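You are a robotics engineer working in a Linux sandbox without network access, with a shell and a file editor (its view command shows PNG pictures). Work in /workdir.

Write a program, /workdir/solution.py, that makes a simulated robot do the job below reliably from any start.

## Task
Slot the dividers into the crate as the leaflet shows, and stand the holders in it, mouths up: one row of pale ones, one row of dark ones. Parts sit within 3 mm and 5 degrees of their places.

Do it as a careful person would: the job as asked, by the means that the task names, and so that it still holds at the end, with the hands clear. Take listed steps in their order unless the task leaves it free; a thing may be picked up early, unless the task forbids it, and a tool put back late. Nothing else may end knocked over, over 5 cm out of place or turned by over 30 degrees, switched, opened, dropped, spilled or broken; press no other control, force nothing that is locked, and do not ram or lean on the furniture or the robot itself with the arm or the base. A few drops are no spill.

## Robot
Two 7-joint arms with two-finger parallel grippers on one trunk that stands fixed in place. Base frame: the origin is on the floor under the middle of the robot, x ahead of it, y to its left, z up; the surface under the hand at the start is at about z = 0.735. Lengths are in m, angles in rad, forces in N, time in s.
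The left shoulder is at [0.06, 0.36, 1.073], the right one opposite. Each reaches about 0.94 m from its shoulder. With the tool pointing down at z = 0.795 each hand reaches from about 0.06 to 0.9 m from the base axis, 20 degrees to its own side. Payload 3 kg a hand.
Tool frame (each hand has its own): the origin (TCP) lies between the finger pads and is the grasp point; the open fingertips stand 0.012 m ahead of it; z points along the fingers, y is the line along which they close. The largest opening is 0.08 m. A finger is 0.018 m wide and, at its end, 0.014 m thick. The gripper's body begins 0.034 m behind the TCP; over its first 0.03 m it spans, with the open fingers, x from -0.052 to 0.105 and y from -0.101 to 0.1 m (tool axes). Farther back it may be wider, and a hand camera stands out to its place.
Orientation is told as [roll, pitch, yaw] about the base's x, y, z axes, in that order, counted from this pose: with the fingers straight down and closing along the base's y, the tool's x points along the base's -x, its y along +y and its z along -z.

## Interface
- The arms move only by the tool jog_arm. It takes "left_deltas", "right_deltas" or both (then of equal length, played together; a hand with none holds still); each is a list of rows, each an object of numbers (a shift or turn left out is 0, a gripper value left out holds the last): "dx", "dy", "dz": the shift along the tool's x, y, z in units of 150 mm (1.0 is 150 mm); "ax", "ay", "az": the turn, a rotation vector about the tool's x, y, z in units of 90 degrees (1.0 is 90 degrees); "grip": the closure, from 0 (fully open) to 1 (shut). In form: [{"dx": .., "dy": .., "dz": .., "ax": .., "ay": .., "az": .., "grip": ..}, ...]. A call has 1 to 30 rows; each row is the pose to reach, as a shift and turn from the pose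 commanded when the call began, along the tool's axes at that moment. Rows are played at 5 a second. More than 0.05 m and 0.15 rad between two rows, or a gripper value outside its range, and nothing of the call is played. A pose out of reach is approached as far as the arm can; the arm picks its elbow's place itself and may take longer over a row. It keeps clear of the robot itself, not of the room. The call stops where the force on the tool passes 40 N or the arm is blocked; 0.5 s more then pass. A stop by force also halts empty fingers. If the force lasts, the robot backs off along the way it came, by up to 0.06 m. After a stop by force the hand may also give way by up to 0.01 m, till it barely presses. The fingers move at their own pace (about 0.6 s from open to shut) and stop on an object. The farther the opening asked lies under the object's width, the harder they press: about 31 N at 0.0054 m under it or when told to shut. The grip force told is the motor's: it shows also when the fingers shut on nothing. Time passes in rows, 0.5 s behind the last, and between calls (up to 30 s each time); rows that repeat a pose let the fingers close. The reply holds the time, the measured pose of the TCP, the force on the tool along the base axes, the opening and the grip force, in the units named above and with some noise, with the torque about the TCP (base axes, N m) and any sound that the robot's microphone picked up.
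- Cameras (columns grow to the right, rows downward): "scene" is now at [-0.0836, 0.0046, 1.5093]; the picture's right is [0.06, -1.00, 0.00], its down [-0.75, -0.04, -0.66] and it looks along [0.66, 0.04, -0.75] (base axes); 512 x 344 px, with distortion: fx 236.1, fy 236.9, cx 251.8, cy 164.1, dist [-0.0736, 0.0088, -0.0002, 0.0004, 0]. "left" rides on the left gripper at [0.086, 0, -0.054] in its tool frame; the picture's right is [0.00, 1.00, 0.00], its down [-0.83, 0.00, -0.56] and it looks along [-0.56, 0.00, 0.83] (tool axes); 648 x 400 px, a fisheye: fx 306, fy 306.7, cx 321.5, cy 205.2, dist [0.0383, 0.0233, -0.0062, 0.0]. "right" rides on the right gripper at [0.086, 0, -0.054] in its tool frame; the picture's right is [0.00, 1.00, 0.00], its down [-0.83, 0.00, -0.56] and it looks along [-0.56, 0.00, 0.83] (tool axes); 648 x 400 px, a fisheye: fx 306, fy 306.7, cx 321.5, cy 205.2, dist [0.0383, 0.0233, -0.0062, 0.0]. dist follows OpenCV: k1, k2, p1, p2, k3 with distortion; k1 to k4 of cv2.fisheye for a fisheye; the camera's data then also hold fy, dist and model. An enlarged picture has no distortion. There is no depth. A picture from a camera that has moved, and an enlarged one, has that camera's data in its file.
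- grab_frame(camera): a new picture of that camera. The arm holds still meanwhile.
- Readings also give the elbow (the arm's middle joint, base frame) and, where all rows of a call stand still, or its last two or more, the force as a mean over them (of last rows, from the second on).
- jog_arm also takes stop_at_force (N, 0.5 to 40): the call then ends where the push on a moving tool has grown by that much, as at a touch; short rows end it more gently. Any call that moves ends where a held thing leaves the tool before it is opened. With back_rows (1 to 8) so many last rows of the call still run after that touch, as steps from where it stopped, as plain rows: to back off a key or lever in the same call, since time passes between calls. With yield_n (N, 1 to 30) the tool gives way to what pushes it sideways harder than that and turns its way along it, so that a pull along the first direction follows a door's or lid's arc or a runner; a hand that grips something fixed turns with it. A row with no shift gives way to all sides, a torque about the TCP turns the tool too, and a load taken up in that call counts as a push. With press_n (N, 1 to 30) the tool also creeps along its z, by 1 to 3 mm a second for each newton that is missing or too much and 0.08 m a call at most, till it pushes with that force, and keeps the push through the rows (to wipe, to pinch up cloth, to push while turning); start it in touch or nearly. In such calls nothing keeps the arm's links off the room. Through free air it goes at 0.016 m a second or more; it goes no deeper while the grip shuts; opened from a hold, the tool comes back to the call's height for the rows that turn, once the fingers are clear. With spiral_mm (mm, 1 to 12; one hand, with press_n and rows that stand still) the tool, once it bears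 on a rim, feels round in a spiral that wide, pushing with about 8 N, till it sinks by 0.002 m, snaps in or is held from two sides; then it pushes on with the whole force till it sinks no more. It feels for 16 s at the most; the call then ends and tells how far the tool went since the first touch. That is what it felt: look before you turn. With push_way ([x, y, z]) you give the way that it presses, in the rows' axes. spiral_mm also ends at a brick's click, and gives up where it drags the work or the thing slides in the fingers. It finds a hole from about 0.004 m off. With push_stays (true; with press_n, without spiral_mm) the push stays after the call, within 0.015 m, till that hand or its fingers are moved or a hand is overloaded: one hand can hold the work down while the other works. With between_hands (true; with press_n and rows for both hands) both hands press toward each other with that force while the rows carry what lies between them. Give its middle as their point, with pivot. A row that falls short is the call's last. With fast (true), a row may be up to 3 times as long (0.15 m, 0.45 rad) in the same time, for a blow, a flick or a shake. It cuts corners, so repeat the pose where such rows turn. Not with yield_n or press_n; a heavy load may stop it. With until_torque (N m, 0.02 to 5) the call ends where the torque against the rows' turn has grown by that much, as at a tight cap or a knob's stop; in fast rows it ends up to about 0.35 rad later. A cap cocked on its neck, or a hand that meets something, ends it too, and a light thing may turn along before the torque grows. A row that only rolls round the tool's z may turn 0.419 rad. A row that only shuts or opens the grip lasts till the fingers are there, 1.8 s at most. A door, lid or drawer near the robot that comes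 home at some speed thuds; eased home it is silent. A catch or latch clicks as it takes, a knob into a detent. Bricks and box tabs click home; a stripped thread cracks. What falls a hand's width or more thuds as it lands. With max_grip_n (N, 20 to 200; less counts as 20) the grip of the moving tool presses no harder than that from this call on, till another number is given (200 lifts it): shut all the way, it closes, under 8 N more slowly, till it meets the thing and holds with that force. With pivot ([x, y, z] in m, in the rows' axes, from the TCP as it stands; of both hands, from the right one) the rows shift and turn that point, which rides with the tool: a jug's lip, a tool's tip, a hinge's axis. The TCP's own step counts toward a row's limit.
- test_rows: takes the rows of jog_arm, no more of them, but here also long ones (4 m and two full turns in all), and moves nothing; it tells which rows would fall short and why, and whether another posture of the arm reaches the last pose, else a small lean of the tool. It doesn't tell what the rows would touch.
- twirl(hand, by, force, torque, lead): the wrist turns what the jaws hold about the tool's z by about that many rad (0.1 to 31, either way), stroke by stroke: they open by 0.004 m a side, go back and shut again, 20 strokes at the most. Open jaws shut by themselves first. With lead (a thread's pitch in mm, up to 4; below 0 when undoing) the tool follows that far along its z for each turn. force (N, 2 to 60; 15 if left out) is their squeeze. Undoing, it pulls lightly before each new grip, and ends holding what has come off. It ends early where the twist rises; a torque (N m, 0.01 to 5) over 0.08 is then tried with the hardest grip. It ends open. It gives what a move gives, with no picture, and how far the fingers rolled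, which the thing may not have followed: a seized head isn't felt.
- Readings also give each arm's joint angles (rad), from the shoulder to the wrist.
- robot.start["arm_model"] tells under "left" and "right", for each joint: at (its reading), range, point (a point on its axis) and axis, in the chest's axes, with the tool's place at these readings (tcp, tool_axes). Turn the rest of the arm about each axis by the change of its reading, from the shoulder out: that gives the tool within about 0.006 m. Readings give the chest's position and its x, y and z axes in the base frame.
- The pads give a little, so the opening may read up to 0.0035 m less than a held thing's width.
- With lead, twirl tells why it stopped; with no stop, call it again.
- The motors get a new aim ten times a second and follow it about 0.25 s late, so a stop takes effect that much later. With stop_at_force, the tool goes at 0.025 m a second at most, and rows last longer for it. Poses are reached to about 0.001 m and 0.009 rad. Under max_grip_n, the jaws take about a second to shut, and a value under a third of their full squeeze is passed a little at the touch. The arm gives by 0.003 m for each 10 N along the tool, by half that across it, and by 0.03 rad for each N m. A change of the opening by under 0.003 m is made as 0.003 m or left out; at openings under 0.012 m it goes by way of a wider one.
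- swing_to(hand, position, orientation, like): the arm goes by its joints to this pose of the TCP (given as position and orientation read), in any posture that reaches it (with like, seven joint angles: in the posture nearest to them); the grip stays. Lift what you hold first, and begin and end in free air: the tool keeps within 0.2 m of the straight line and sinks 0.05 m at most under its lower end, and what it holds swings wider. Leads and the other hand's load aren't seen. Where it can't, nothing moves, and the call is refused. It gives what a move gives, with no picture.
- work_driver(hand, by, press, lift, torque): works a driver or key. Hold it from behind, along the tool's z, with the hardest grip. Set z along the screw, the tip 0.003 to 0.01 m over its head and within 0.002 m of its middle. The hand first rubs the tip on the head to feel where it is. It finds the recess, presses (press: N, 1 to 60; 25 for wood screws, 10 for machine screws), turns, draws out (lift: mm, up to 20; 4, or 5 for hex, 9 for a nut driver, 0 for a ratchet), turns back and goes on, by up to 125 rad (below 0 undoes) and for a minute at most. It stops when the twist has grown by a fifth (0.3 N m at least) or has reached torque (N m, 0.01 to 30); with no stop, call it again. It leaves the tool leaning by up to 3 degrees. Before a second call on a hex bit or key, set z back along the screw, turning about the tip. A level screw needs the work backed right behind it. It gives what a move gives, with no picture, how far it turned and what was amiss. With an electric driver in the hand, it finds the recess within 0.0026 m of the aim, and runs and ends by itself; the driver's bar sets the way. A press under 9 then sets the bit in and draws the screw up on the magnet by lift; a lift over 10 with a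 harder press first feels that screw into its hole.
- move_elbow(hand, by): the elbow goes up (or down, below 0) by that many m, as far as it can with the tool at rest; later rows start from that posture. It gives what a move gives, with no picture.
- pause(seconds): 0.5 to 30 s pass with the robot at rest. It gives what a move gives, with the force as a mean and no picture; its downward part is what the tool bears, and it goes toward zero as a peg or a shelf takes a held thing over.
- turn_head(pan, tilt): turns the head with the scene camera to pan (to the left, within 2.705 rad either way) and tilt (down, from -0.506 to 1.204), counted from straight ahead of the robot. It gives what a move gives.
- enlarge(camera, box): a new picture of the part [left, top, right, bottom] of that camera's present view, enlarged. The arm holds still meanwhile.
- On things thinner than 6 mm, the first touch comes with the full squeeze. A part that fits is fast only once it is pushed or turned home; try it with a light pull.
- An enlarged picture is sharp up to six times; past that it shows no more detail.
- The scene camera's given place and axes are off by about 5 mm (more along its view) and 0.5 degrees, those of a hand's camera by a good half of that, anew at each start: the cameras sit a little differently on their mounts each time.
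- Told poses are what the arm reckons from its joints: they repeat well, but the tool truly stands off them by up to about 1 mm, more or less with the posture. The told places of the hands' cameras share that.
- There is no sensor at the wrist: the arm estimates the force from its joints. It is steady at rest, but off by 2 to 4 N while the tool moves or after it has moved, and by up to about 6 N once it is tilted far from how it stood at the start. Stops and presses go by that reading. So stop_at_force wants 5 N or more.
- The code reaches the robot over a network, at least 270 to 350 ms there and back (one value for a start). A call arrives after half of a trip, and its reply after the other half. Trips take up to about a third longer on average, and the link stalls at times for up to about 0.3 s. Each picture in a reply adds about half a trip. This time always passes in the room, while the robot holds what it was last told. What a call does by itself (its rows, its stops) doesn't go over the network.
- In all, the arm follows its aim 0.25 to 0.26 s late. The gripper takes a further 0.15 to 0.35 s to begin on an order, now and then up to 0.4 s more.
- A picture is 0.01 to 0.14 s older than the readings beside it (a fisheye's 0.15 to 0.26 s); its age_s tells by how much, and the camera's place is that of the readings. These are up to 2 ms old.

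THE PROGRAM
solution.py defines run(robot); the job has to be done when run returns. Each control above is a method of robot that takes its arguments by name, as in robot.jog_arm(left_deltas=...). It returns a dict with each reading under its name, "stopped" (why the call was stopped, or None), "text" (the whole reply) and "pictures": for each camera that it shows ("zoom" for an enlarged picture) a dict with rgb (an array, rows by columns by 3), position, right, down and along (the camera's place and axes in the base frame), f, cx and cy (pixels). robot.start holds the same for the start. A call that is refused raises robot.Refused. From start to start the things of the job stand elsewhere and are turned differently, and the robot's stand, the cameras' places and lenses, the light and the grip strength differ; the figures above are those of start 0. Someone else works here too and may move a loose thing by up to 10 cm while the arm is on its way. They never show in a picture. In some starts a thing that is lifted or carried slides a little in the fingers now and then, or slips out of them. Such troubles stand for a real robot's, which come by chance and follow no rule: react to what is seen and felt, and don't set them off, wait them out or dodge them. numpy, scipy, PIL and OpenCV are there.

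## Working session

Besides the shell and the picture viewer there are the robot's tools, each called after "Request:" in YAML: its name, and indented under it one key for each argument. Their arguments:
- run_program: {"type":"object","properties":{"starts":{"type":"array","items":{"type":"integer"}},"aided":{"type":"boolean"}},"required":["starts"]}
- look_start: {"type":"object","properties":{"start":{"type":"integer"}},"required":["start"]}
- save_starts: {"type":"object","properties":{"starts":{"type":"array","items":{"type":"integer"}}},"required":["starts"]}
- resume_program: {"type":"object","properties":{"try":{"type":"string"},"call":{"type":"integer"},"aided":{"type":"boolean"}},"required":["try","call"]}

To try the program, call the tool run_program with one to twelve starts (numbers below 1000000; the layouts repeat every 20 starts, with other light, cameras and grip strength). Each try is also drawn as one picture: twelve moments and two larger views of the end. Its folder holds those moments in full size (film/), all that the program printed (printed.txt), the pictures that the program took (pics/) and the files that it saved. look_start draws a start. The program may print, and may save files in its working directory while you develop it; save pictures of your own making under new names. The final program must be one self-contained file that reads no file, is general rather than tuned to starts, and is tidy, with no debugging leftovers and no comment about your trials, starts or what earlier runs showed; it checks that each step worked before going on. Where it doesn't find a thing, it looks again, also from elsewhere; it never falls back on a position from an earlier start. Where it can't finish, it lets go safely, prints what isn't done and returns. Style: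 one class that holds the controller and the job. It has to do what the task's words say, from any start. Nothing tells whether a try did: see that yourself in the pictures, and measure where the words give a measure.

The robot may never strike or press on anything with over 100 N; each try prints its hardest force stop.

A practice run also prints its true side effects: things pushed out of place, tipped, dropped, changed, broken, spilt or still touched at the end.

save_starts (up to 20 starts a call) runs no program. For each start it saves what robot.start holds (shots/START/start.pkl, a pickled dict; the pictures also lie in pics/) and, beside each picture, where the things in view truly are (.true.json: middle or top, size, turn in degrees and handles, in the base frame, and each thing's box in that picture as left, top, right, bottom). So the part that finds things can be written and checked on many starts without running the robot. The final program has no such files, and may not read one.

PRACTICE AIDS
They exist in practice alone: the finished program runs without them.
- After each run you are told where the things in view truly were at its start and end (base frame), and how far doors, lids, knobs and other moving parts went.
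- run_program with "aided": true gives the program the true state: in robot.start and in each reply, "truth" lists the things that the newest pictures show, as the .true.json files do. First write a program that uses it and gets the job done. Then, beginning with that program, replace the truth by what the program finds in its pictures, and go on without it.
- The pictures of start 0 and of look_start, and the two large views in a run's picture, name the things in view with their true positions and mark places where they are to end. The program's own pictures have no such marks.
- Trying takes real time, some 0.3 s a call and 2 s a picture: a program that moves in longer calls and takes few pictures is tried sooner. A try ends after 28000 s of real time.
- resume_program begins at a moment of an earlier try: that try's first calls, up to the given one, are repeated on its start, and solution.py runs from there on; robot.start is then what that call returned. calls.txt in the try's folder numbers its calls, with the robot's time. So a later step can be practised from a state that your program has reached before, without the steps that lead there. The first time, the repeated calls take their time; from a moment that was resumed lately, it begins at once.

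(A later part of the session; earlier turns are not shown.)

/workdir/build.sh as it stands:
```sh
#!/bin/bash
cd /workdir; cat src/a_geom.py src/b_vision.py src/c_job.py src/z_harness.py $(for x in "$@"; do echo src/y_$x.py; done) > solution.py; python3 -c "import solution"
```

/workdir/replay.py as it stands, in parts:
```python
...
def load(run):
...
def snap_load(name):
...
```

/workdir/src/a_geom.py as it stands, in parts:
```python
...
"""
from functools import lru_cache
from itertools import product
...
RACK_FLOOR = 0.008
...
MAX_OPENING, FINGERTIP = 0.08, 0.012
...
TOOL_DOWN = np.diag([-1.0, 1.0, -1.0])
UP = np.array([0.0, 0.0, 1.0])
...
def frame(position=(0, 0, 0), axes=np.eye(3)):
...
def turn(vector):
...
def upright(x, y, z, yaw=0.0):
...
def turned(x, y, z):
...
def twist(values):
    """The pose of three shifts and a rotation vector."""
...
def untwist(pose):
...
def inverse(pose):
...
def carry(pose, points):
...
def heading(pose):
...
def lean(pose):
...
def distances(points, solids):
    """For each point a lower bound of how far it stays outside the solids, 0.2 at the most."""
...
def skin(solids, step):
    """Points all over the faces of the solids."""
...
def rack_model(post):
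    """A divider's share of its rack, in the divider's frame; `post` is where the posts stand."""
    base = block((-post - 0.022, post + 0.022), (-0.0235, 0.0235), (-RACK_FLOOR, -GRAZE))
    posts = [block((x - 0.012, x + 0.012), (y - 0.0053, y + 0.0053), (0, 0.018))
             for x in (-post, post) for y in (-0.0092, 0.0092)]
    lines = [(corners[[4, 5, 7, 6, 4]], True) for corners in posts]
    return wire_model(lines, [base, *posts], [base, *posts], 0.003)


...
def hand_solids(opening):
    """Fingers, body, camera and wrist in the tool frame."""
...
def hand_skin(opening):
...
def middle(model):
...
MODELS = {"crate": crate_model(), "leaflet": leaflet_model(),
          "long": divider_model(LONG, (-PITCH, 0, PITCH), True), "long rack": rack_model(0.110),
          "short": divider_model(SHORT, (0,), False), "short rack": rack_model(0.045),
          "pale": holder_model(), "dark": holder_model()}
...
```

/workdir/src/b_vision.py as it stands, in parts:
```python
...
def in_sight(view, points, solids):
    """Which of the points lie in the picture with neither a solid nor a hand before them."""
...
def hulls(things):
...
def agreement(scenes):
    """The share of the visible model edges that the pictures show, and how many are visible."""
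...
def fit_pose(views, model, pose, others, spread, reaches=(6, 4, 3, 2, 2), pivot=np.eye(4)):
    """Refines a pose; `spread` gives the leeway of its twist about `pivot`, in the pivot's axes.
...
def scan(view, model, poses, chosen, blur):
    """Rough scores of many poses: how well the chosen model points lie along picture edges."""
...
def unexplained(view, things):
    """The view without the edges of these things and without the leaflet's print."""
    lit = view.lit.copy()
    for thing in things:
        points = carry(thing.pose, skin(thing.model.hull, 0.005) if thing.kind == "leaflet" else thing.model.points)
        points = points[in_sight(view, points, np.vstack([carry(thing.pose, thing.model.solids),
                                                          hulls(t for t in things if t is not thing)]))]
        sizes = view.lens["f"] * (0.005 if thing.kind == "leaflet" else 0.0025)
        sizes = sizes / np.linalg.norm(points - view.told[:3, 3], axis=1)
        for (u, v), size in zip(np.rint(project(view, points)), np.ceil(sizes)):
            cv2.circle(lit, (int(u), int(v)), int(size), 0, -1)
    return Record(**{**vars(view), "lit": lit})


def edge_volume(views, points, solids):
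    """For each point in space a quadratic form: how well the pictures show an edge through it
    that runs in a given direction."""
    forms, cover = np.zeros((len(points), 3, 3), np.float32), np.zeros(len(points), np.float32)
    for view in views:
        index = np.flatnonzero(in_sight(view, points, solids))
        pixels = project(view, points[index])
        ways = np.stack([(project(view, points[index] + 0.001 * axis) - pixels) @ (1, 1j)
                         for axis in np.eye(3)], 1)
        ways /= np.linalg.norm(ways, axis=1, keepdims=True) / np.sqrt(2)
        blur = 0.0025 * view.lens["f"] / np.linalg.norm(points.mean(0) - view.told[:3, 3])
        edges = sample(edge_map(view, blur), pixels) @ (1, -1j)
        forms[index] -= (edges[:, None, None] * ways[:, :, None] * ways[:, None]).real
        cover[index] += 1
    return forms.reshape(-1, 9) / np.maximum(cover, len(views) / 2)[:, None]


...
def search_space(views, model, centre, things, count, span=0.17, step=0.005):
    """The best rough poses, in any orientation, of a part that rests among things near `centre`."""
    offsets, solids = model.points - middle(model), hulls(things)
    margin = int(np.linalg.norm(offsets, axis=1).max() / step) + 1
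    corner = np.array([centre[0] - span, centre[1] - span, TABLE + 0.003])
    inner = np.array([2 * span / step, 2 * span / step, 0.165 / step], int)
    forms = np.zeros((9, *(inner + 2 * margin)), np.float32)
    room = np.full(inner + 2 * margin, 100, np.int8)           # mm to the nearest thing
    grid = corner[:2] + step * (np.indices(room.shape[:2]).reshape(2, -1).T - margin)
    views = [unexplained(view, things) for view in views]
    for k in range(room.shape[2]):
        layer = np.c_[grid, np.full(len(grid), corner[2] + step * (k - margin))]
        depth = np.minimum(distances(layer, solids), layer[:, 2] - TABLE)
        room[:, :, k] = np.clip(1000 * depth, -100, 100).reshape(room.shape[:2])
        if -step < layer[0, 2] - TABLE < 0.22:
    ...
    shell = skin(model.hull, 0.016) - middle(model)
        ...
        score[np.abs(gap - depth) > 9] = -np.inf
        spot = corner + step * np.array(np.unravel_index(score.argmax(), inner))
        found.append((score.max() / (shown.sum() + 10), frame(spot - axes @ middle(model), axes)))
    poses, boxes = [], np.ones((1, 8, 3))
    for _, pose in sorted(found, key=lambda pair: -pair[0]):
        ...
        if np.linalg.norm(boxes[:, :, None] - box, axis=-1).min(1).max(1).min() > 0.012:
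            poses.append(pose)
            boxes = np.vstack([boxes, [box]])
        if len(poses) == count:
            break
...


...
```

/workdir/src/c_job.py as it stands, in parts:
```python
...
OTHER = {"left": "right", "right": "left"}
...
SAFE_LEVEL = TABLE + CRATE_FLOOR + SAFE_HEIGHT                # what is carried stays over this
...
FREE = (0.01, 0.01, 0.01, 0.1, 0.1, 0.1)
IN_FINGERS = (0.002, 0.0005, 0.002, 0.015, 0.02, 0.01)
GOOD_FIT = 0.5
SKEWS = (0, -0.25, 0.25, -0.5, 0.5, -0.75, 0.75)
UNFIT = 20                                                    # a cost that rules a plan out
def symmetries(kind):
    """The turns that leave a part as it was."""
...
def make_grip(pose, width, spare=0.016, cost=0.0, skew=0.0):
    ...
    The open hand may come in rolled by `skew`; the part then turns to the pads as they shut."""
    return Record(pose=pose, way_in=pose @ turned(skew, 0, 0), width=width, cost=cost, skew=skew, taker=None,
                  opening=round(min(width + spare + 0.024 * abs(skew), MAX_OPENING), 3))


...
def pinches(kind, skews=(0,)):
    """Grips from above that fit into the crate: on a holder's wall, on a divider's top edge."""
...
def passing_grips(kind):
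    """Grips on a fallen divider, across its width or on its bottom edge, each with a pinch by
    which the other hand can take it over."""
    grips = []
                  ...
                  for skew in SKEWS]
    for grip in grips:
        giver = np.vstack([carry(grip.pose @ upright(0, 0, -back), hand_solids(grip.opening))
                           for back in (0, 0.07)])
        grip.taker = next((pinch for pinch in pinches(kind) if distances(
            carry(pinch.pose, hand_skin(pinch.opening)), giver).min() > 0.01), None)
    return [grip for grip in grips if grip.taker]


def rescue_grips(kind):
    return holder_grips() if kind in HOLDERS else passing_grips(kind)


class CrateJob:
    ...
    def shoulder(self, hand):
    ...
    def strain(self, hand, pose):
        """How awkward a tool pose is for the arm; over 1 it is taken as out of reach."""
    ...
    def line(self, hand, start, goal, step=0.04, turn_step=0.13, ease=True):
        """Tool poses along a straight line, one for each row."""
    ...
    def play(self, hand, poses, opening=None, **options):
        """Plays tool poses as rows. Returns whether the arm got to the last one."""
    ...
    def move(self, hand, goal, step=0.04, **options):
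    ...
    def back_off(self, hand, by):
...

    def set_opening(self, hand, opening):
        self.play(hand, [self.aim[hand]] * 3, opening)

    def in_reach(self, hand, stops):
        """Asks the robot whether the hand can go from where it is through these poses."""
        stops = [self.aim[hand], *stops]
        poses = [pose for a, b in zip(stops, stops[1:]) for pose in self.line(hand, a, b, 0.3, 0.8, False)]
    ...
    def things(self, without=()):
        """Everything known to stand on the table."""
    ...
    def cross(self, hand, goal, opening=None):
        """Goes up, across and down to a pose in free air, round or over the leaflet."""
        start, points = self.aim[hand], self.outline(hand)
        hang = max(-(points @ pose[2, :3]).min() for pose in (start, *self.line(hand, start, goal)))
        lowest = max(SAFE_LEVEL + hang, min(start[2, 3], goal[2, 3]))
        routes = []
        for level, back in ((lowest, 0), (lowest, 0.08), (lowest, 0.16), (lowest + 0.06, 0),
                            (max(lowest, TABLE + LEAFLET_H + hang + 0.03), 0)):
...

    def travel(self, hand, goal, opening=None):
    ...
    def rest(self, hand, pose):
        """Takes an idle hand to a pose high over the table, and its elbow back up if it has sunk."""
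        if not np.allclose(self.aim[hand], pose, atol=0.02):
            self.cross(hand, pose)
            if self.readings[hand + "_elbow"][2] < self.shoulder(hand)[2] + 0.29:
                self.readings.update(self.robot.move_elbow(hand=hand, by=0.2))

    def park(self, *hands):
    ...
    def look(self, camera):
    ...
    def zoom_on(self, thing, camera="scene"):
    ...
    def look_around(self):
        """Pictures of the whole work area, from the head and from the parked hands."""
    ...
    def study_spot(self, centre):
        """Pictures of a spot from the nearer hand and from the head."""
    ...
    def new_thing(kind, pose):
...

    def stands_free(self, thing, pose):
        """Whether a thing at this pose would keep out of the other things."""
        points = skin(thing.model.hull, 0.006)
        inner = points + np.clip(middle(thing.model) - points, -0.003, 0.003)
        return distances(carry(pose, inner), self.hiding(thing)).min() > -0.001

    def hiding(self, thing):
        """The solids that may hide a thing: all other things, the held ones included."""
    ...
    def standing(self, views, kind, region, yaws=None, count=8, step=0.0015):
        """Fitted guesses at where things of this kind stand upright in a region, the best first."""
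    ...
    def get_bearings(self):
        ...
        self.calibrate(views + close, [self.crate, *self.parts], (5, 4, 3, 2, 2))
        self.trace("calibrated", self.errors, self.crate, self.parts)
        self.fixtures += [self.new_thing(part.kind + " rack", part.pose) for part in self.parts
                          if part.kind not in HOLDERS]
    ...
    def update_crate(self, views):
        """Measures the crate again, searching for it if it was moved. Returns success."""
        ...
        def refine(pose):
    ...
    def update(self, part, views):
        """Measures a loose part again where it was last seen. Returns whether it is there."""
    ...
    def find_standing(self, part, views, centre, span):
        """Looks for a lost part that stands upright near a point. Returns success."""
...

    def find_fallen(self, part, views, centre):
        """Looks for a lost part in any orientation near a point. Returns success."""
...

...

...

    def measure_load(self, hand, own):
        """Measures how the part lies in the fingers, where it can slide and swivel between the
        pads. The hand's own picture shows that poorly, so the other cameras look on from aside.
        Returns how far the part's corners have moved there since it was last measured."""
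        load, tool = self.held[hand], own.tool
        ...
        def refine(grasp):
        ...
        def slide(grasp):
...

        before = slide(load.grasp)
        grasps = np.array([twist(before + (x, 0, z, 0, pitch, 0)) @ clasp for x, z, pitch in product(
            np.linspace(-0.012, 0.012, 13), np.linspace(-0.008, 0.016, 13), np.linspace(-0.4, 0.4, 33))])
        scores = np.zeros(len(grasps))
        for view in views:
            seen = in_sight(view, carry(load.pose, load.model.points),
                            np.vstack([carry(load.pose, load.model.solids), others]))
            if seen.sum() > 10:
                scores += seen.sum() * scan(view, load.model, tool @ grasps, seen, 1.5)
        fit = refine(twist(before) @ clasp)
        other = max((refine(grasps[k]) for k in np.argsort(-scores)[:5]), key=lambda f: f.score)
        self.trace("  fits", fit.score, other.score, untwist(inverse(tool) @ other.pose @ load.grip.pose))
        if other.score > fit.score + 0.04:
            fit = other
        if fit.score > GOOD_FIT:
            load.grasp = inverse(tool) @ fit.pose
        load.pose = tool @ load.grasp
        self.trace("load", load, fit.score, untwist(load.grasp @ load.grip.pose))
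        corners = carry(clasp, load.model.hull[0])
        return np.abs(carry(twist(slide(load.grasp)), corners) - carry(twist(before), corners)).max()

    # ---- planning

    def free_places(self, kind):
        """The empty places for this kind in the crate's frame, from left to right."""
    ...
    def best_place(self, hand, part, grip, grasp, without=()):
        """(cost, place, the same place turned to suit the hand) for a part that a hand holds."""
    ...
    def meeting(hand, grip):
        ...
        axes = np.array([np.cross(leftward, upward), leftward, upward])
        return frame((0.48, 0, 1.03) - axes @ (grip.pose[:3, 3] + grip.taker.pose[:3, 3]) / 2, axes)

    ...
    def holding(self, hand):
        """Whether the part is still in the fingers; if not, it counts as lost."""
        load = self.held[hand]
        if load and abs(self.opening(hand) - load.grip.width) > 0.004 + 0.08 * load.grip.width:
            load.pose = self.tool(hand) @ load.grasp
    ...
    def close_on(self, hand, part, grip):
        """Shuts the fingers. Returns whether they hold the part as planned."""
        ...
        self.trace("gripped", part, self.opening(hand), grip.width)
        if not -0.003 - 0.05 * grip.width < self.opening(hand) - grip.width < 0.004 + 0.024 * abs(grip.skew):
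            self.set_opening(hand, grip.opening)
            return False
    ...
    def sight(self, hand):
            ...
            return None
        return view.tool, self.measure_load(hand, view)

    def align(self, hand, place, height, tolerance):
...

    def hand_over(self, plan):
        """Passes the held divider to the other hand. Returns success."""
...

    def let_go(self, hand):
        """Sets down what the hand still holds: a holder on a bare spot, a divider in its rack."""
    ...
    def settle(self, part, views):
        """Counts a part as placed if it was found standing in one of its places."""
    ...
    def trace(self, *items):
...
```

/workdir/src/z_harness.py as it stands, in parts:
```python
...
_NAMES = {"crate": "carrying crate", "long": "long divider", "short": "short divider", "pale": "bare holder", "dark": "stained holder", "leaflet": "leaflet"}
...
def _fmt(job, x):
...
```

View /workdir/tmp/m.png

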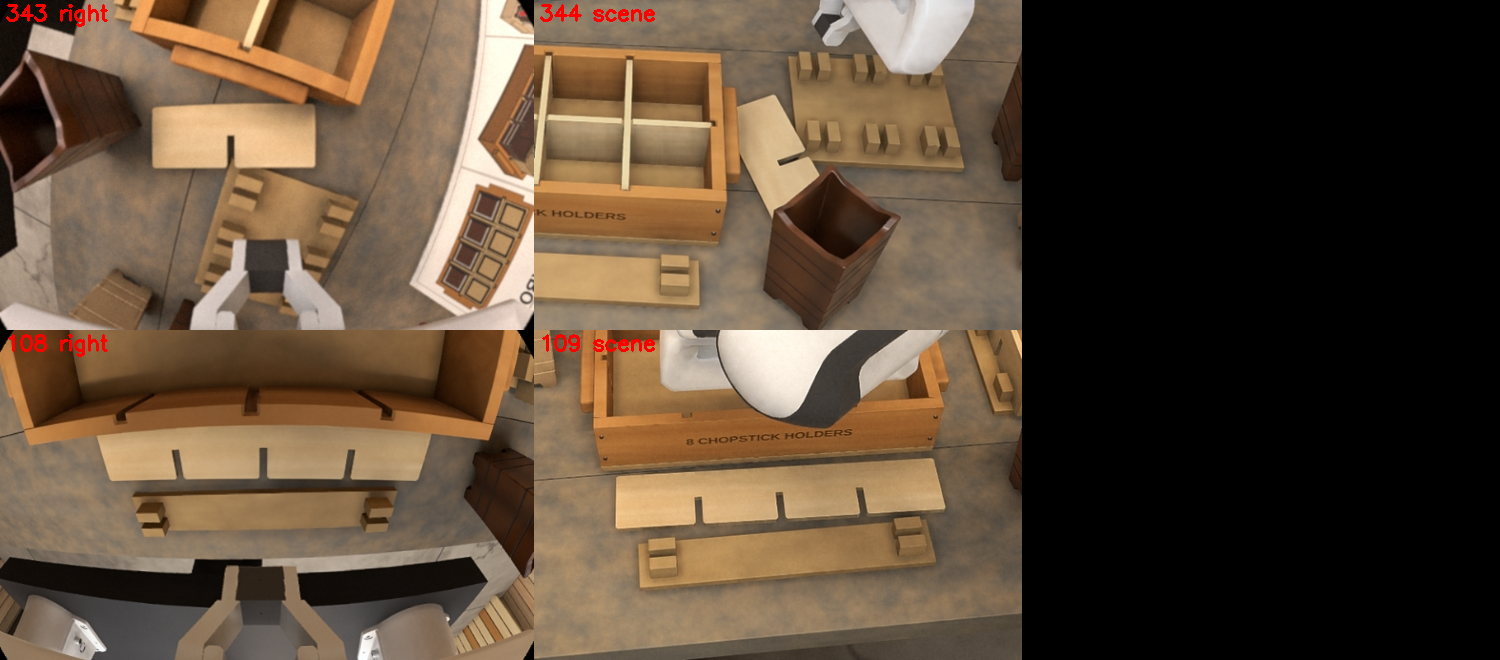

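```bash
cd /workdir && cp -r src tmp/src_016 && python3 - <<'E'
import re
p='src/c_job.py'; s=open(p).read()
def rep(a,b,cnt=1):
    global s
    assert s.count(a)==cnt,(s.count(a),a)
    s=s.replace(a,b)
rep('''GOOD_FIT = 0.5
''','''GOOD_FIT, SURE_FIT = 0.5, 0.66
''')
# posture
rep('''        """Takes an idle hand to a pose high over the table, and its elbow back up if it has sunk."""
        if not np.allclose(self.aim[hand], pose, atol=0.02):
            self.cross(hand, pose)
            if self.readings[hand + "_elbow"][2] < self.shoulder(hand)[2] + 0.29:
                self.readings.update(self.robot.move_elbow(hand=hand, by=0.2))
''','''        """Takes an idle hand to a pose high over the table, and its arm to a plain posture."""
        if np.allclose(self.aim[hand], pose, atol=0.02):
            return
        arrived = self.cross(hand, pose)
        if self.readings[hand + "_elbow"][2] < self.shoulder(hand)[2] + 0.29:
            self.readings.update(self.robot.move_elbow(hand=hand, by=0.2))
        wound_up = np.abs(self.readings[hand + "_joint angles"])[[0, 2, 4]].max() > 1.8
        if (wound_up or not arrived) and self.aim[hand][2, 3] > SAFE_LEVEL + 0.1:
            self.swing(hand, pose)

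    def swing(self, hand, pose):
        """Goes to a pose in free air by the joints, into a posture like that of the start."""
        angles = Rotation.from_matrix(pose[:3, :3] @ TOOL_DOWN).as_euler("xyz")
        with suppress(self.robot.Refused):
            self.readings.update(self.robot.swing_to(
                hand=hand, position=pose[:3, 3].tolist(), orientation=angles.tolist(),
                like=list(self.robot.start[hand + "_joint angles"])))
        self.aim[hand] = self.tool(hand)
''')
rep('''        hang = max(-(points @ pose[2, :3]).min() for pose in (start, *self.line(hand, start, goal)))
''','''        hang = max(-(points @ pose[2, :3]).min() for pose in (start, *self.line(hand, start, goal)))
        if self.held[hand]:
            hang = max(hang, self.held[hand].grip.dangle)
''')
rep('''width=width, cost=cost, skew=skew, taker=None,
                  opening=round(min(width + spare + 0.024 * abs(skew), MAX_OPENING), 3))''',
'''width=width, cost=cost, skew=skew,
                  opening=round(min(width + spare + 0.024 * abs(skew), MAX_OPENING), 3), taker=None, dangle=0.0)''')
rep('''    which the other hand can take it over."""''','''    which the other hand can take it over. Held off its middle, the divider may swivel and dangle."""''')
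rep('''    for grip in grips:
        giver = np.vstack([carry(grip.pose @ upright(0, 0, -back), hand_solids(grip.opening))
                           for back in (0, 0.07)])
        grip.taker = next((pinch for pinch in pinches(kind) if distances(
            carry(pinch.pose, hand_skin(pinch.opening)), giver).min() > 0.01), None)
    return [grip for grip in grips if grip.taker]
''','''    for grip in grips:
        grip.taker = next((pinch for pinch in pinches(kind) if hands_apart(grip, grip.pose, pinch, pinch.pose)), None)
        grip.dangle = np.linalg.norm(MODELS[kind].hull[0] - grip.pose[:3, 3], axis=1).max()
    return [grip for grip in grips if grip.taker]


def hands_apart(giver, giver_pose, taker, taker_pose):
    """Whether two hands with these grips keep clear of each other, also as they come and go."""
    solids = np.vstack([carry(giver_pose @ upright(0, 0, -back), hand_solids(giver.opening)) for back in (0, 0.07)])
    return distances(carry(taker_pose, hand_skin(taker.opening)), solids).min() > 0.01
''')
rep('''        return frame((0.48, 0, 1.03) - axes @ (grip.pose[:3, 3] + grip.taker.pose[:3, 3]) / 2, axes)''',
'''        spot = 0.48, 0, max(1.03, SAFE_LEVEL + 0.8 * grip.dangle)
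        return frame(spot - axes @ (grip.pose[:3, 3] + grip.taker.pose[:3, 3]) / 2, axes)''')
rep('''    def set_opening(self, hand, opening):
        self.play(hand, [self.aim[hand]] * 3, opening)
''','''    def set_opening(self, hand, opening):
        self.play(hand, [self.aim[hand]] * 3, opening)

    def squeezing(self, hand):
        return self.readings[hand + "_grip_force"] > 10
''')
rep('''        if load and abs(self.opening(hand) - load.grip.width) > 0.004 + 0.08 * load.grip.width:''',
'''        if load and (abs(self.opening(hand) - load.grip.width) > 0.004 + 0.08 * load.grip.width
                     or not self.squeezing(hand)):''')
rep('''        if not -0.003 - 0.05 * grip.width < self.opening(hand) - grip.width < 0.004 + 0.024 * abs(grip.skew):
''','''        excess = self.opening(hand) - grip.width
        if not (self.squeezing(hand) and -0.003 - 0.05 * grip.width < excess < 0.004 + 0.024 * abs(grip.skew)):
''')
# stands_free
rep('''    def stands_free(self, thing, pose):
        """Whether a thing at this pose would keep out of the other things."""''','''    def stands_free(self, thing, pose, share=0.0):
        """Whether a thing at this pose would keep out of the other things, but for this share of it."""''')
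rep('''        return distances(carry(pose, inner), self.hiding(thing)).min() > -0.001''','''        return (distances(carry(pose, inner), self.hiding(thing)) < -0.001).mean() <= share''')
a=s.index('    def find_fallen('); b=s.index('    def measure_load(')
s=s[:a]+'''    def fallen(self, part, views, centre):
        """The best fit of a lost part in any orientation near a point, or in one of its places."""
        model, others, pivot = part.model, self.hiding(part), frame(middle(part.model))

        def best(poses, reaches):
            fits = [fit_pose(views, model, pose, others, FREE, reaches, pivot) for pose in poses]
            self.trace("fits", " ".join(f"{fit.score:.2f}" for fit in fits))
            return sorted((fit for fit in fits if self.stands_free(part, fit.pose, 0.1)),
                          key=lambda fit: -fit.score * fit.count / (fit.count + 60))

        places = [self.crate.pose @ place for place in self.free_places(part.kind)]
        flips = [pivot @ turned(*vector) @ inverse(pivot) for vector in ((0, 0, 0), (np.pi, 0, 0))]
        fits = best(places + search_space(views, model, centre, self.things(), 24), (10, 8, 6, 4, 3))
        fits = best([fit.pose @ flip for fit in fits[:4] for flip in flips], (8, 6, 4, 3, 2, 2))
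        return fits[0] if fits else Record(score=0.0, count=0)

    def search_for(self, part):
        """Looks closely for a lost part, from where it was last seen outward. Returns success."""
        last = carry(part.pose, middle(part.model))[:2]
        areas = sorted(product((0.42, 0.7), (-0.45, -0.15, 0.15, 0.45)), key=lambda area: np.linalg.norm(area - last))
        best, shown = Record(score=GOOD_FIT), None
        for centre in (last, *areas):
            views = self.study_spot(centre)
            if self.find_standing(part, views, centre, 0.17):
                return True
            fit = self.fallen(part, views, centre)
            if fit.score > best.score and fit.count > 100:
                best, shown = fit, views
            if best.score > SURE_FIT:
                break
        if shown:
            part.pose, part.state, part.astray = best.pose, "loose", True
            self.trace("fallen", part, best)
            self.settle(part, shown)
        return bool(shown)

    def find_lost(self):
        """Checks all loose things, then searches for the lost ones. Returns success."""
        views = self.look_around()
        self.update_crate(views)
        for part in self.parts:
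            if part.state == "loose" and not self.update(part, views):
                part.state = "lost"
        lost = [part for part in self.parts if part.state == "lost"]
        lost = [part for part in lost if not self.find_standing(part, views, part.pose[:3, 3], 0.2)]
        return all(self.search_for(part) for part in lost)

'''+s[b:]
a=s.index('        before = slide(load.grasp)'); b=s.index('    # ---- planning')
s=s[:a]+'''        before = slide(load.grasp)
        fit = refine(twist(before) @ clasp)
        for swivel in (0.4, 1.8):
            grasps = np.array([twist(before + (x, 0, z, 0, pitch, 0)) @ clasp for x, z, pitch in product(
                np.linspace(-0.012, 0.012, 13), np.linspace(-0.008, 0.016, 13), np.arange(-swivel, swivel, 0.025))])
            scores = np.zeros(len(grasps))
            for view in views:
                seen = in_sight(view, carry(load.pose, load.model.points),
                                np.vstack([carry(load.pose, load.model.solids), others]))
                if seen.sum() > 10:
                    scores += seen.sum() * scan(view, load.model, tool @ grasps, seen, 1.5)
            other = max((refine(grasps[k]) for k in np.argsort(-scores)[:5]), key=lambda f: f.score)
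            self.trace("  fits", fit.score, other.score, untwist(inverse(tool) @ other.pose @ load.grip.pose))
            if other.score > fit.score + 0.04:
                fit = other
            if fit.score > GOOD_FIT:
                load.pose, load.grasp = fit.pose, inverse(tool) @ fit.pose
                break
        self.trace("load", load, fit.score, untwist(load.grasp @ load.grip.pose))
        corners = carry(clasp, load.model.hull[0])
        moved = np.abs(carry(twist(slide(load.grasp)), corners) - carry(twist(before), corners)).max()
        return moved if fit.score > 0.35 else None

'''+s[b:]
rep('''        Returns how far the part's corners have moved there since it was last measured."""''','''        Returns how far the part's corners have moved there since it was last measured, or None
        if it doesn't show."""''')
rep('''        return view.tool, self.measure_load(hand, view)
''','''        moved = self.measure_load(hand, view)
        return None if moved is None else (view.tool, moved)
''')
a=s.index('    def hand_over('); b=s.index('    def let_go(')
s=s[:a]+'''    def take_over_grip(self, giver, part):
        """The best pinch and symmetry by which the other hand can take the held divider, or None."""
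        taker, options = OTHER[giver], []
        for pinch, symmetry in product(pinches(part.kind), symmetries(part.kind)):
            tool = part.pose @ symmetry @ pinch.pose
            if hands_apart(part.grip, self.tool(giver), pinch, tool) and self.strain(taker, tool) < 2:
                cost = self.best_place(taker, part, pinch, inverse(pinch.pose))[0]
                options.append((cost + pinch.cost + self.strain(taker, tool), pinch, symmetry))
        return min(options, key=lambda option: option[0])[1:] if options else None

    def hand_over(self, plan):
        """Passes the held divider to the other hand. Returns success."""
        giver, taker, part = plan.hand, OTHER[plan.hand], plan.part
        if not (self.travel(giver, plan.tools[1]) and self.holding(giver)):
            return False
        part.astray = True
        choice = self.measure_load(giver, self.look(giver)) is not None and self.take_over_grip(giver, part)
        if not choice:
            return False
        pinch, symmetry = choice
        near = part.pose @ symmetry @ pinch.pose @ upright(0, 0, -0.08)
        if not (self.cross(taker, near @ upright(0, 0, -0.08), pinch.opening) and self.move(taker, near)):
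            return False
        self.measure_load(giver, self.look(giver))
        self.update(part, [self.look(taker), self.zoom_on(part)])
        goal = part.pose @ symmetry @ pinch.pose
        self.move(taker, goal @ upright(0, 0, -0.035))
        self.move(taker, goal, 0.005, stop_at_force=8)
        opening = part.grip.opening
        if not (self.holding(giver) and self.close_on(taker, part, pinch)):
            self.back_off(taker, 0.08)
            return False
        self.held[giver] = None
        self.set_opening(giver, opening)
        self.back_off(giver, 0.14)
        return self.holding(taker)

'''+s[b:]
open(p,'w').write(s)
p='src/a_geom.py'; s=open(p).read()
rep('from functools import lru_cache','from contextlib import suppress\nfrom functools import lru_cache')
open(p,'w').write(s)
E
./build.sh && cat > t22.py <<'E'
from replay import *
import time,resource
for name in sys.argv[1:]:
    j,(views,centre)=snap_load(name)
    p=[p for p in j.parts if p.state=='lost'][0]
    t=time.time()
    import io,contextlib
    with contextlib.redirect_stdout(io.StringIO()): f=j.fallen(p,views,centre)
    if f.count: p.pose=f.pose; print(name,S._fmt(j,p),S._fmt(j,f),round(time.time()-t),flush=True)
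    else: print(name,'none')
E
(python3 t22.py 016_start38_52 016_start6_52 016_start6_149 016_start6_187 016_start6_277 016_start11_94 > tmp/a.txt 2>&1 &); python3 t22.py 016_start25_229 016_start25_336 016_start11_179 016_start16_381 016_start3_202 016_start3_48; sleep 20; cat tmp/a.txt
```

```text
016_start25_229 short(0.718,-0.193,0.768 y101.0 l135.8 s0.70 err 177.8,157.1,-4.5 -79.0d t0) fit[s0.56 n690 e[1.0, 0.2, 1.0, 4.0, 16.0, 2.7]] 132
016_start25_336 short(0.706,-0.004,0.756 y98.1 l46.3 s0.67 err 183.2,170.2,-16.5 -80.9d t0) fit[s0.69 n547 e[1.6, 0.3, 3.3, 4.0, 37.6, 3.2]] 134
016_start11_179 short(0.550,-0.179,0.737 y166.4 l90.4 s0.72 err 1.5,-0.1,-0.5 0.4d t90) fit[s0.81 n861 e[0.1, 0.3, 0.1, 12.3, 2.0, 4.6]] 144
016_start16_381 short(0.638,-0.117,0.741 y-149.2 l93.0 s0.71 err -0.1,0.5,-0.7 -0.2d t93) fit[s0.83 n792 e[0.2, 0.3, 0.1, 10.1, 2.2, 4.0]] 131
Still running in the background as job /tmp/bash_jobs.1000/985883034599 (pid 8373).
```

```bash
cd /workdir && pkill -f t22.py; cat tmp/a.txt; cat > t29.py <<'E'
from replay import *
ims=[]
for name in sys.argv[1:]:
    j,(views,centre)=snap_load(name)
    print(name,centre,[ (t['name'],t['centre'],t['yaw'],t['tilt']) for t in j.robot.truth if t['name'].startswith(('leaf','short'))], [(f.kind,f.pose[:3,3].round(3)) for f in j.fixtures[:1]])
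    row=[]
    for v in views:
        u=S.unexplained(v,j.things())
        im=v.lens['rgb'].copy(); im[u.lit==0]=im[u.lit==0]//2+np.array([0,0,100],np.uint8)
        row.append(cv2.resize(im,(648,400)))
    row+= [np.zeros_like(row[0])]*(4-len(row))
    ims+= [np.hstack(row[:2]),np.hstack(row[2:])]
cv2.imwrite('tmp/m.png',np.vstack(ims)[:,:,::-1])
E
python3 t29.py 016_start25_229; nproc; ps aux --sort=-%cpu | head -5
```

```text
016_start38_52 long(0.510,0.103,0.772 y-86.7 l0.3 s0.76 err -0.4,-0.8,-0.0 -0.7d t0) fit[s0.78 n1286 e[0.2, 0.1, 0.2, 2.8, 1.6, 0.8]] 394
016_start25_229 [ 0.5348 -0.3653] [('short divider', [0.54, -0.35, 0.772], 0.0, 0), ('short divider', [0.54, -0.404, 0.772], 0.0, 4), ('short divider', [0.528, -0.425, 0.766], 0.0, 40)] [('leaflet', array([ 0.836, -0.051,  0.735]))]
2
USER       PID %CPU %MEM    VSZ   RSS TTY      STAT START   TIME COMMAND
root      5254  0.3  0.0      0     0 ?        I    08:48   0:23 [kdamond.0]
root         1  0.3  0.3  66284 13816 ?        S<Ll 01:23   1:59 /process_api --firecracker-init --addr 0.0.0.0:2024 --max-ws-buffer-size 32768 --block-local-connections --log-vsock-port 5002 --control-vsock-port 5001 --listen-vsock-port 2024 --tcp-readiness-only --auth-required
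root        51  0.2  0.0      0     0 ?        S    01:23   1:27 [kswapd0]
```

View /workdir/tmp/m.png

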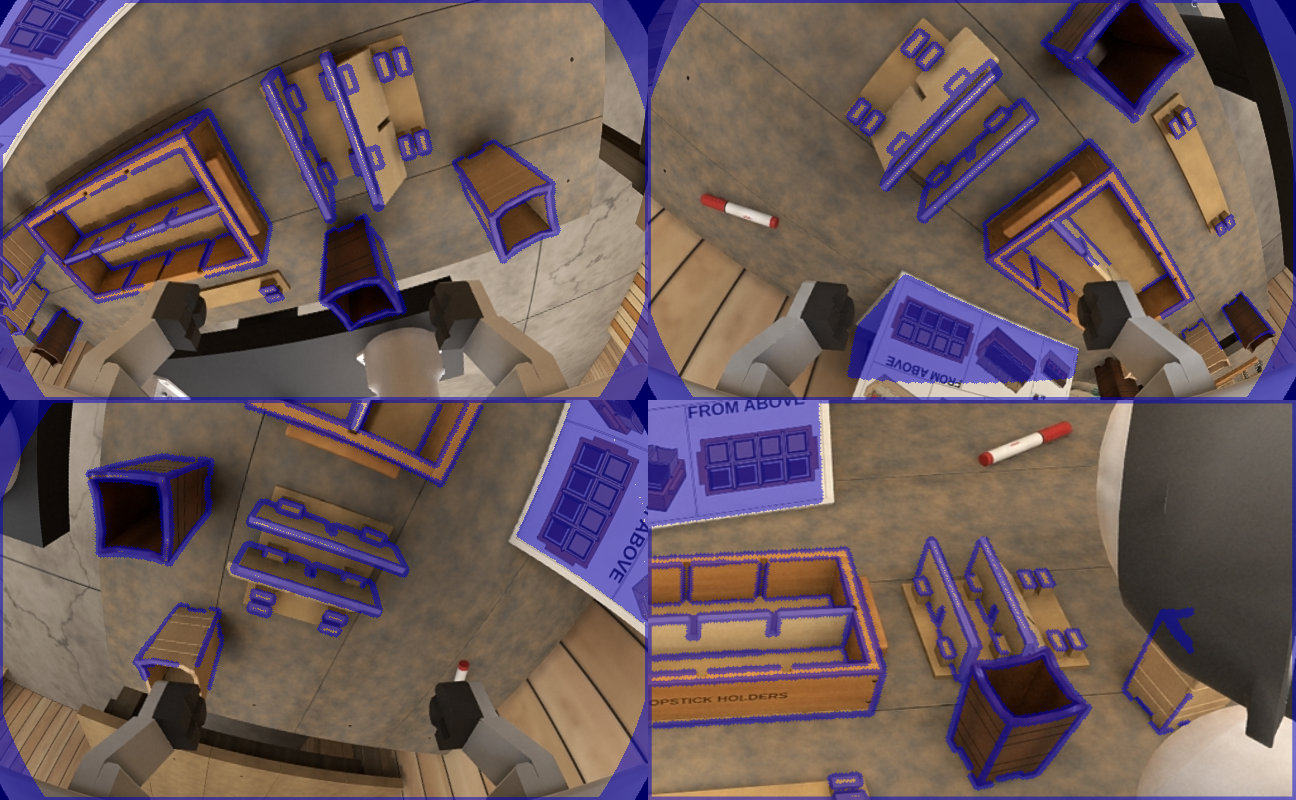

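```bash
cd /workdir && env | grep -i thread; time python3 t22.py 016_start11_179; export OPENBLAS_NUM_THREADS=1; time python3 t22.py 016_start11_179; python3 -c "
import numpy; numpy.show_config()" | grep -iE "name|openblas" | head; grep -h "^real" runs/01[46]*/printed.txt | cut -c1-50
```

```text
016_start11_179 short(0.550,-0.179,0.737 y166.4 l90.4 s0.72 err 1.5,-0.1,-0.5 0.4d t90) fit[s0.81 n861 e[0.1, 0.3, 0.1, 12.3, 2.0, 4.6]] 62
016_start11_179 short(0.550,-0.179,0.737 y166.4 l90.4 s0.72 err 1.5,-0.1,-0.5 0.4d t90) fit[s0.81 n861 e[0.1, 0.3, 0.1, 12.3, 2.0, 4.6]] 76
      "name": "gcc",
      "name": "cython",
      "name": "gcc",
      "name": "scipy-openblas",
      "openblas configuration": "OpenBLAS 0.3.30  USE64BITINT DYNAMIC_ARCH NO_AFFINITY Haswell MAX_THREADS=64",
      "pc file directory": "/project/.openblas"
      "name": "scipy-openblas",
real 2652 cpu 147 calls 354
real 2694 cpu 154 calls 391
real 2657 cpu 148 calls 373
real 2695 cpu 144 calls 391
real 2699 cpu 149 calls 367
real 2606 cpu 144 calls 363
real 2695 cpu 146 calls 380
real 2656 cpu 147 calls 360
real 2652 cpu 143 calls 353
real 2623 cpu 412 calls 251
real 2047 cpu 677 calls 238
real 2748 cpu 860 calls 403
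real 2524 cpu 785 calls 357
real 2189 cpu 552 calls 334
real 2008 cpu 447 calls 408
real 2970 cpu 624 calls 727
real	1m2.862s
user	1m54.150s
sys	0m0.717s

real	1m16.649s
user	1m14.227s
sys	0m0.526s
numpy/__config__.py:155: UserWarning: Install `pyyaml` for better output
  warnings.warn("Install `pyyaml` for better output", stacklevel=1)
```

```bash
cd /workdir && cat > t30.py <<'E'
from replay import *
import time
j,(views,centre)=snap_load('016_start25_229')
p=[p for p in j.parts if p.state=='lost'][0]
pivot=S.frame(S.middle(p.model))
for sgn in (1,-1):
  for flip in (0,np.pi):
    pose=S.frame((0.528,-0.425,0.766),S.turn((sgn*np.radians(40)+flip,0,0)))@S.inverse(pivot)
    f=S.fit_pose(views,p.model,pose,j.hiding(p),S.FREE,(8,6,4,3,2,2),pivot)
    q=j.new_thing('short',f.pose)
    u=[S.unexplained(v,j.things()) for v in views]
    print(sgn,flip,S._fmt(j,q),S._fmt(j,f),j.stands_free(p,f.pose,0.1),S.agreement([(v,p.model,f.pose,j.hiding(p)) for v in u]))
    if f.score>0.6: best=f
t=time.time()
poses=S.search_space(views,p.model,centre,j.things(),24)
for ps in poses:
    f=S.fit_pose(views,p.model,ps,j.hiding(p),S.FREE,(10,8,6,4,3),pivot)
    print(S.carry(ps,S.middle(p.model)).round(3),round(np.degrees(S.lean(ps))),round(np.degrees(S.heading(ps))),'->',S.carry(f.pose,S.middle(p.model)).round(3),round(np.degrees(S.lean(f.pose))),round(f.score,2),round(f.count),np.round(S.agreement([(v,p.model,f.pose,j.hiding(p)) for v in u]),2))
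E
python3 t30.py
```

```text
1 0 short(0.528,-0.427,0.768 y0.2 l35.4 s0.00 err 0.4,-1.9,2.2 0.2d t40) fit[s0.27 n646 e[0.3, 0.4, 0.4, 7.6, 8.9, 8.4]] True (np.float64(0.2049036655144474), np.float64(465.5380381878208))
1 3.141592653589793 short(0.528,-0.427,0.766 y0.2 l144.9 s0.00 err 0.4,-1.8,0.0 0.2d t40) fit[s0.26 n678 e[0.3, 0.5, 0.5, 7.6, 8.3, 8.5]] True (np.float64(0.1580384413797939), np.float64(486.56334956391197))
-1 0 short(0.529,-0.425,0.765 y0.4 l39.8 s0.00 err 0.7,-0.1,-1.2 0.4d t40) fit[s0.76 n413 e[0.2, 0.3, 0.4, 6.7, 6.1, 3.7]] True (np.float64(0.7529859349333351), np.float64(296.8866526209626))
-1 3.141592653589793 short(0.529,-0.425,0.765 y0.4 l140.0 s0.00 err 0.6,0.0,-1.1 0.4d t40) fit[s0.66 n427 e[0.2, 0.3, 0.4, 6.5, 6.2, 3.7]] True (np.float64(0.669429428698223), np.float64(312.0792857310502))
[ 0.525 -0.46   0.743] 120 0 -> [ 0.519 -0.461  0.732] 129 0.39 532 [  0.36 444.05]
[ 0.545 -0.3    0.738] 75 0 -> [ 0.545 -0.3    0.734] 84 0.3 518 [  0.3  486.58]
[ 0.515 -0.295  0.738] 90 178 -> [ 0.516 -0.297  0.743] 80 0.31 634 [  0.28 534.35]
[ 0.7   -0.2    0.773] 133 116 -> [ 0.713 -0.196  0.763] 133 0.42 708 [  0.41 705.  ]
[ 0.515 -0.295  0.743] 105 178 -> [ 0.516 -0.298  0.745] 86 0.31 655 [  0.3  557.77]
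[ 0.53  -0.3    0.763] 135 0 -> [ 0.532 -0.299  0.757] 115 0.37 714 [  0.27 539.31]
[ 0.7   -0.215  0.753] 75 100 -> [ 0.707 -0.213  0.738] 71 0.29 776 [  0.27 755.88]
[ 0.7   -0.22   0.753] 75 108 -> [ 0.71  -0.213  0.734] 71 0.24 734 [  0.23 712.47]
[ 0.52  -0.3    0.753] 119 3 -> [ 0.517 -0.299  0.749] 109 0.32 637 [  0.28 538.9 ]
[ 0.53  -0.295  0.748] 90 0 -> [ 0.534 -0.298  0.752] 106 0.36 639 [  0.33 549.32]
[ 0.52  -0.3    0.743] 90 -175 -> [ 0.519 -0.3    0.746] 72 0.27 568 [  0.22 474.53]
[ 0.545 -0.295  0.753] 60 -175 -> [ 0.544 -0.296  0.748] 76 0.33 654 [  0.24 511.6 ]
[ 0.515 -0.295  0.743] 90 3 -> [ 0.517 -0.299  0.743] 97 0.34 599 [  0.33 519.21]
[ 0.535 -0.335  0.758] 15 0 -> [ 0.533 -0.34   0.765] 16 0.41 433 [  0.13 216.06]
[ 0.37  -0.2    0.768] 15 93 -> [ 0.368 -0.203  0.77 ] 16 0.39 553 [  0.39 532.32]
[ 0.525 -0.265  0.768] 0 0 -> [ 0.524 -0.258  0.769] 2 0.45 323 [  0.36 154.28]
[ 0.7   -0.2    0.753] 90 116 -> [ 0.705 -0.2    0.741] 81 0.22 769 [  0.21 749.52]
[ 0.7   -0.2    0.773] 132 123 -> [ 0.702 -0.202  0.782] 127 0.42 755 [  0.47 559.44]
[ 0.52  -0.295  0.758] 75 178 -> [ 0.519 -0.298  0.756] 68 0.37 726 [  0.28 548.67]
[ 0.47  -0.36   0.743] 90 -90 -> [ 0.471 -0.362  0.744] 93 0.36 618 [  0.38 565.62]
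[ 0.535 -0.3    0.743] 60 0 -> [ 0.543 -0.301  0.732] 72 0.35 517 [  0.36 502.59]
[ 0.375 -0.2    0.778] 22 83 -> [ 0.37  -0.202  0.777] 22 0.33 560 [  0.32 514.36]
[ 0.52  -0.3    0.763] 60 178 -> [ 0.519 -0.299  0.756] 66 0.37 725 [  0.28 555.26]
[ 0.7   -0.2    0.783] 131 111 -> [ 0.713 -0.195  0.772] 133 0.51 691 [  0.48 543.51]
```

```bash
cd /workdir && python3 - <<'E'
p='src/b_vision.py'; s=open(p).read()
def rep(a,b,cnt=1):
    global s
    assert s.count(a)==cnt,(s.count(a),a)
    s=s.replace(a,b)
rep('''    that runs in a given direction."""''','''    that runs in a given direction. A point that doesn't show gets a middling value."""''')
rep('''    return forms.reshape(-1, 9) / np.maximum(cover, len(views) / 2)[:, None]''','''    unseen = np.maximum(len(views) / 2 - cover, 0)[:, None]
    return (forms.reshape(-1, 9) + PRIOR * unseen * np.eye(3).ravel()) / (cover[:, None] + unseen)''')
rep('''        spot = corner + step * np.array(np.unravel_index(score.argmax(), inner))
        found.append((score.max() / (shown.sum() + 10), frame(spot - axes @ middle(model), axes)))
''','''        for _ in range(3):
            cell = np.array(np.unravel_index(score.argmax(), inner))
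            found.append((score.max() / (shown.sum() + 10), frame(corner + step * cell - axes @ middle(model), axes)))
            score[tuple(slice(max(k - 8, 0), k + 9) for k in cell)] = -np.inf
''')
rep('''            poses.append(pose)
''','''            poses.append(pose); SCORES.append(_)
''')
s+='\nPRIOR=0.2; SCORES=[]\n'
open(p,'w').write(s)
E
./build.sh; cat > t30.py <<'E'
from replay import *
import time
name=sys.argv[1]; 
j,(views,centre)=snap_load(name)
p=[p for p in j.parts if p.state=='lost'][0]
T=[np.array(t['centre']) for t in j.robot.truth if t['name']==S._NAMES[p.kind] and t['tilt']>20]
for S.PRIOR in map(float,sys.argv[2:]):
    S.SCORES.clear()
    poses=S.search_space(views,p.model,centre,j.things(),200)
    d=[min(np.linalg.norm(S.carry(ps,S.middle(p.model))-t) for t in T) for ps in poses]
    print(name,S.PRIOR,np.round(S.SCORES[:24:3],2),[(k,round(S.SCORES[k],2),round(np.degrees(S.lean(poses[k])))) for k in range(len(d)) if d[k]<0.012][:5],flush=True)
E
export OPENBLAS_NUM_THREADS=1; python3 t30.py 016_start25_229 0 0.15 & python3 t30.py 016_start25_229 0.25 0.35; wait
```

```text
016_start25_229 0.0 [0.23 0.18 0.18 0.18 0.17 0.17 0.17 0.16] [(39, np.float64(0.16), 45), (162, np.float64(0.14), 30)]
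016_start25_229 0.25 [0.25 0.24 0.24 0.23 0.23 0.22 0.22 0.22] [(39, np.float64(0.22), 45), (185, np.float64(0.2), 45)]
016_start25_229 0.15 [0.23 0.2  0.2  0.19 0.19 0.19 0.18 0.18] [(16, np.float64(0.19), 135), (197, np.float64(0.16), 135)]
016_start25_229 0.35 [0.31 0.31 0.31 0.3  0.3  0.29 0.29 0.29] [(126, np.float64(0.26), 45)]
```

```bash
cd /workdir && python3 - <<'E'
def rep(a,b,cnt=1):
    global s
    assert s.count(a)==cnt,(s.count(a),a)
    s=s.replace(a,b)
p='src/a_geom.py'; s=open(p).read()
rep('''    lines = [(corners[[4, 5, 7, 6, 4]], True) for corners in posts]
''','''    lines = [(corners[[4, 5, 7, 6, 4]], True) for corners in posts]
    lines += [(base[[0, 1, 3, 2, 0]] + z * UP, False) for z in (0, RACK_FLOOR)]
''')
open(p,'w').write(s)
p='src/b_vision.py'; s=open(p).read()
rep('''        points = carry(thing.pose, skin(thing.model.hull, 0.005) if thing.kind == "leaflet" else thing.model.points)
        points = points[in_sight(view, points, np.vstack([carry(thing.pose, thing.model.solids),
                                                          hulls(t for t in things if t is not thing)]))]
        sizes = view.lens["f"] * (0.005 if thing.kind == "leaflet" else 0.0025)
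        sizes = sizes / np.linalg.norm(points - view.told[:3, 3], axis=1)
''','''        printed = thing.kind == "leaflet"
        points = carry(thing.pose, skin(thing.model.hull, 0.008) if printed else thing.model.points)
        points = points[in_sight(view, points, np.vstack([carry(thing.pose, thing.model.solids),
                                                          hulls(t for t in things if t is not thing)]))]
        sizes = view.lens["f"] * (0.012 if printed else 0.0025) / np.linalg.norm(points - view.told[:3, 3], axis=1)
''')
rep("; SCORES.append(_)","")
rep("\nPRIOR=0.2; SCORES=[]\n","")
rep("PRIOR * unseen","0.12 * unseen")
rep('''    views = [unexplained(view, things) for view in views]
''','')
open(p,'w').write(s)
p='src/c_job.py'; s=open(p).read()
rep('''        model, others, pivot = part.model, self.hiding(part), frame(middle(part.model))

        def best(poses, reaches):
            fits = [fit_pose(views, model, pose, others, FREE, reaches, pivot) for pose in poses]
''','''        model, others, pivot = part.model, self.hiding(part), frame(middle(part.model))
        views = [unexplained(view, self.things()) for view in views]

        def best(poses, reaches):
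            fits = [fit_pose(views, model, pose, others, FREE, reaches, pivot) for pose in poses]
''')
rep("self.things(), 24)","self.things(), 48)")
rep('''        self.trace("calibrated", self.errors, self.crate, self.parts)
''','''        self.fixtures = self.standing([self.look("scene"), *close], "leaflet", ((0.6, 1.15), (-0.4, 0.4)),
                                      np.arange(-130, -50, 1.5), 10, 0.004)[:1]
        self.trace("calibrated", self.errors, self.crate, self.parts, self.fixtures)
''')
open(p,'w').write(s)
E
./build.sh; python3 - <<'E'
import json,glob
for s in (0,5,10):
    for f in glob.glob(f'/workdir/shots/{s}/pics/*scene*.true.json'):
        d=json.load(open(f)); d=d if isinstance(d,list) else d.get('things',d)
        print(s,[t for t in d if 'leaf' in t['name']])
E
grep -h "leaflet(" runs/016*/printed.txt | sed -E 's/.*(leaflet\([^)]*\)).*/\1/' | head
```

```text
0 [{'name': 'leaflet', 'centre': [0.913, -0.014, 0.868], 'size': [0.42, 0.193, 0.265], 'yaw': -89.0, 'tilt': 0, 'foot_top_z': [0.735, 1.0], 'box': [222, 67, 311, 134]}]
5 [{'name': 'leaflet', 'centre': [0.821, -0.065, 0.868], 'size': [0.42, 0.193, 0.265], 'yaw': -83.0, 'tilt': 0, 'foot_top_z': [0.735, 1.0], 'box': [179, 31, 294, 127]}]
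10 [{'name': 'leaflet', 'centre': [0.789, -0.132, 0.868], 'size': [0.42, 0.193, 0.265], 'yaw': -84.0, 'tilt': 0, 'foot_top_z': [0.735, 1.0], 'box': [220, 53, 319, 130]}]
leaflet(0.879,-0.107,0.867 y-90.7 l0.0 s0.76)
leaflet(0.852,-0.030,0.867 y-82.1 l0.0 s0.74)
leaflet(0.836,-0.051,0.867 y-83.0 l0.0 s0.75)
leaflet(0.944,0.111,0.867 y-87.6 l0.0 s0.78)
leaflet(0.898,0.152,0.867 y-84.8 l0.0 s0.78)
leaflet(0.806,0.050,0.867 y-85.2 l0.0 s0.71)
```

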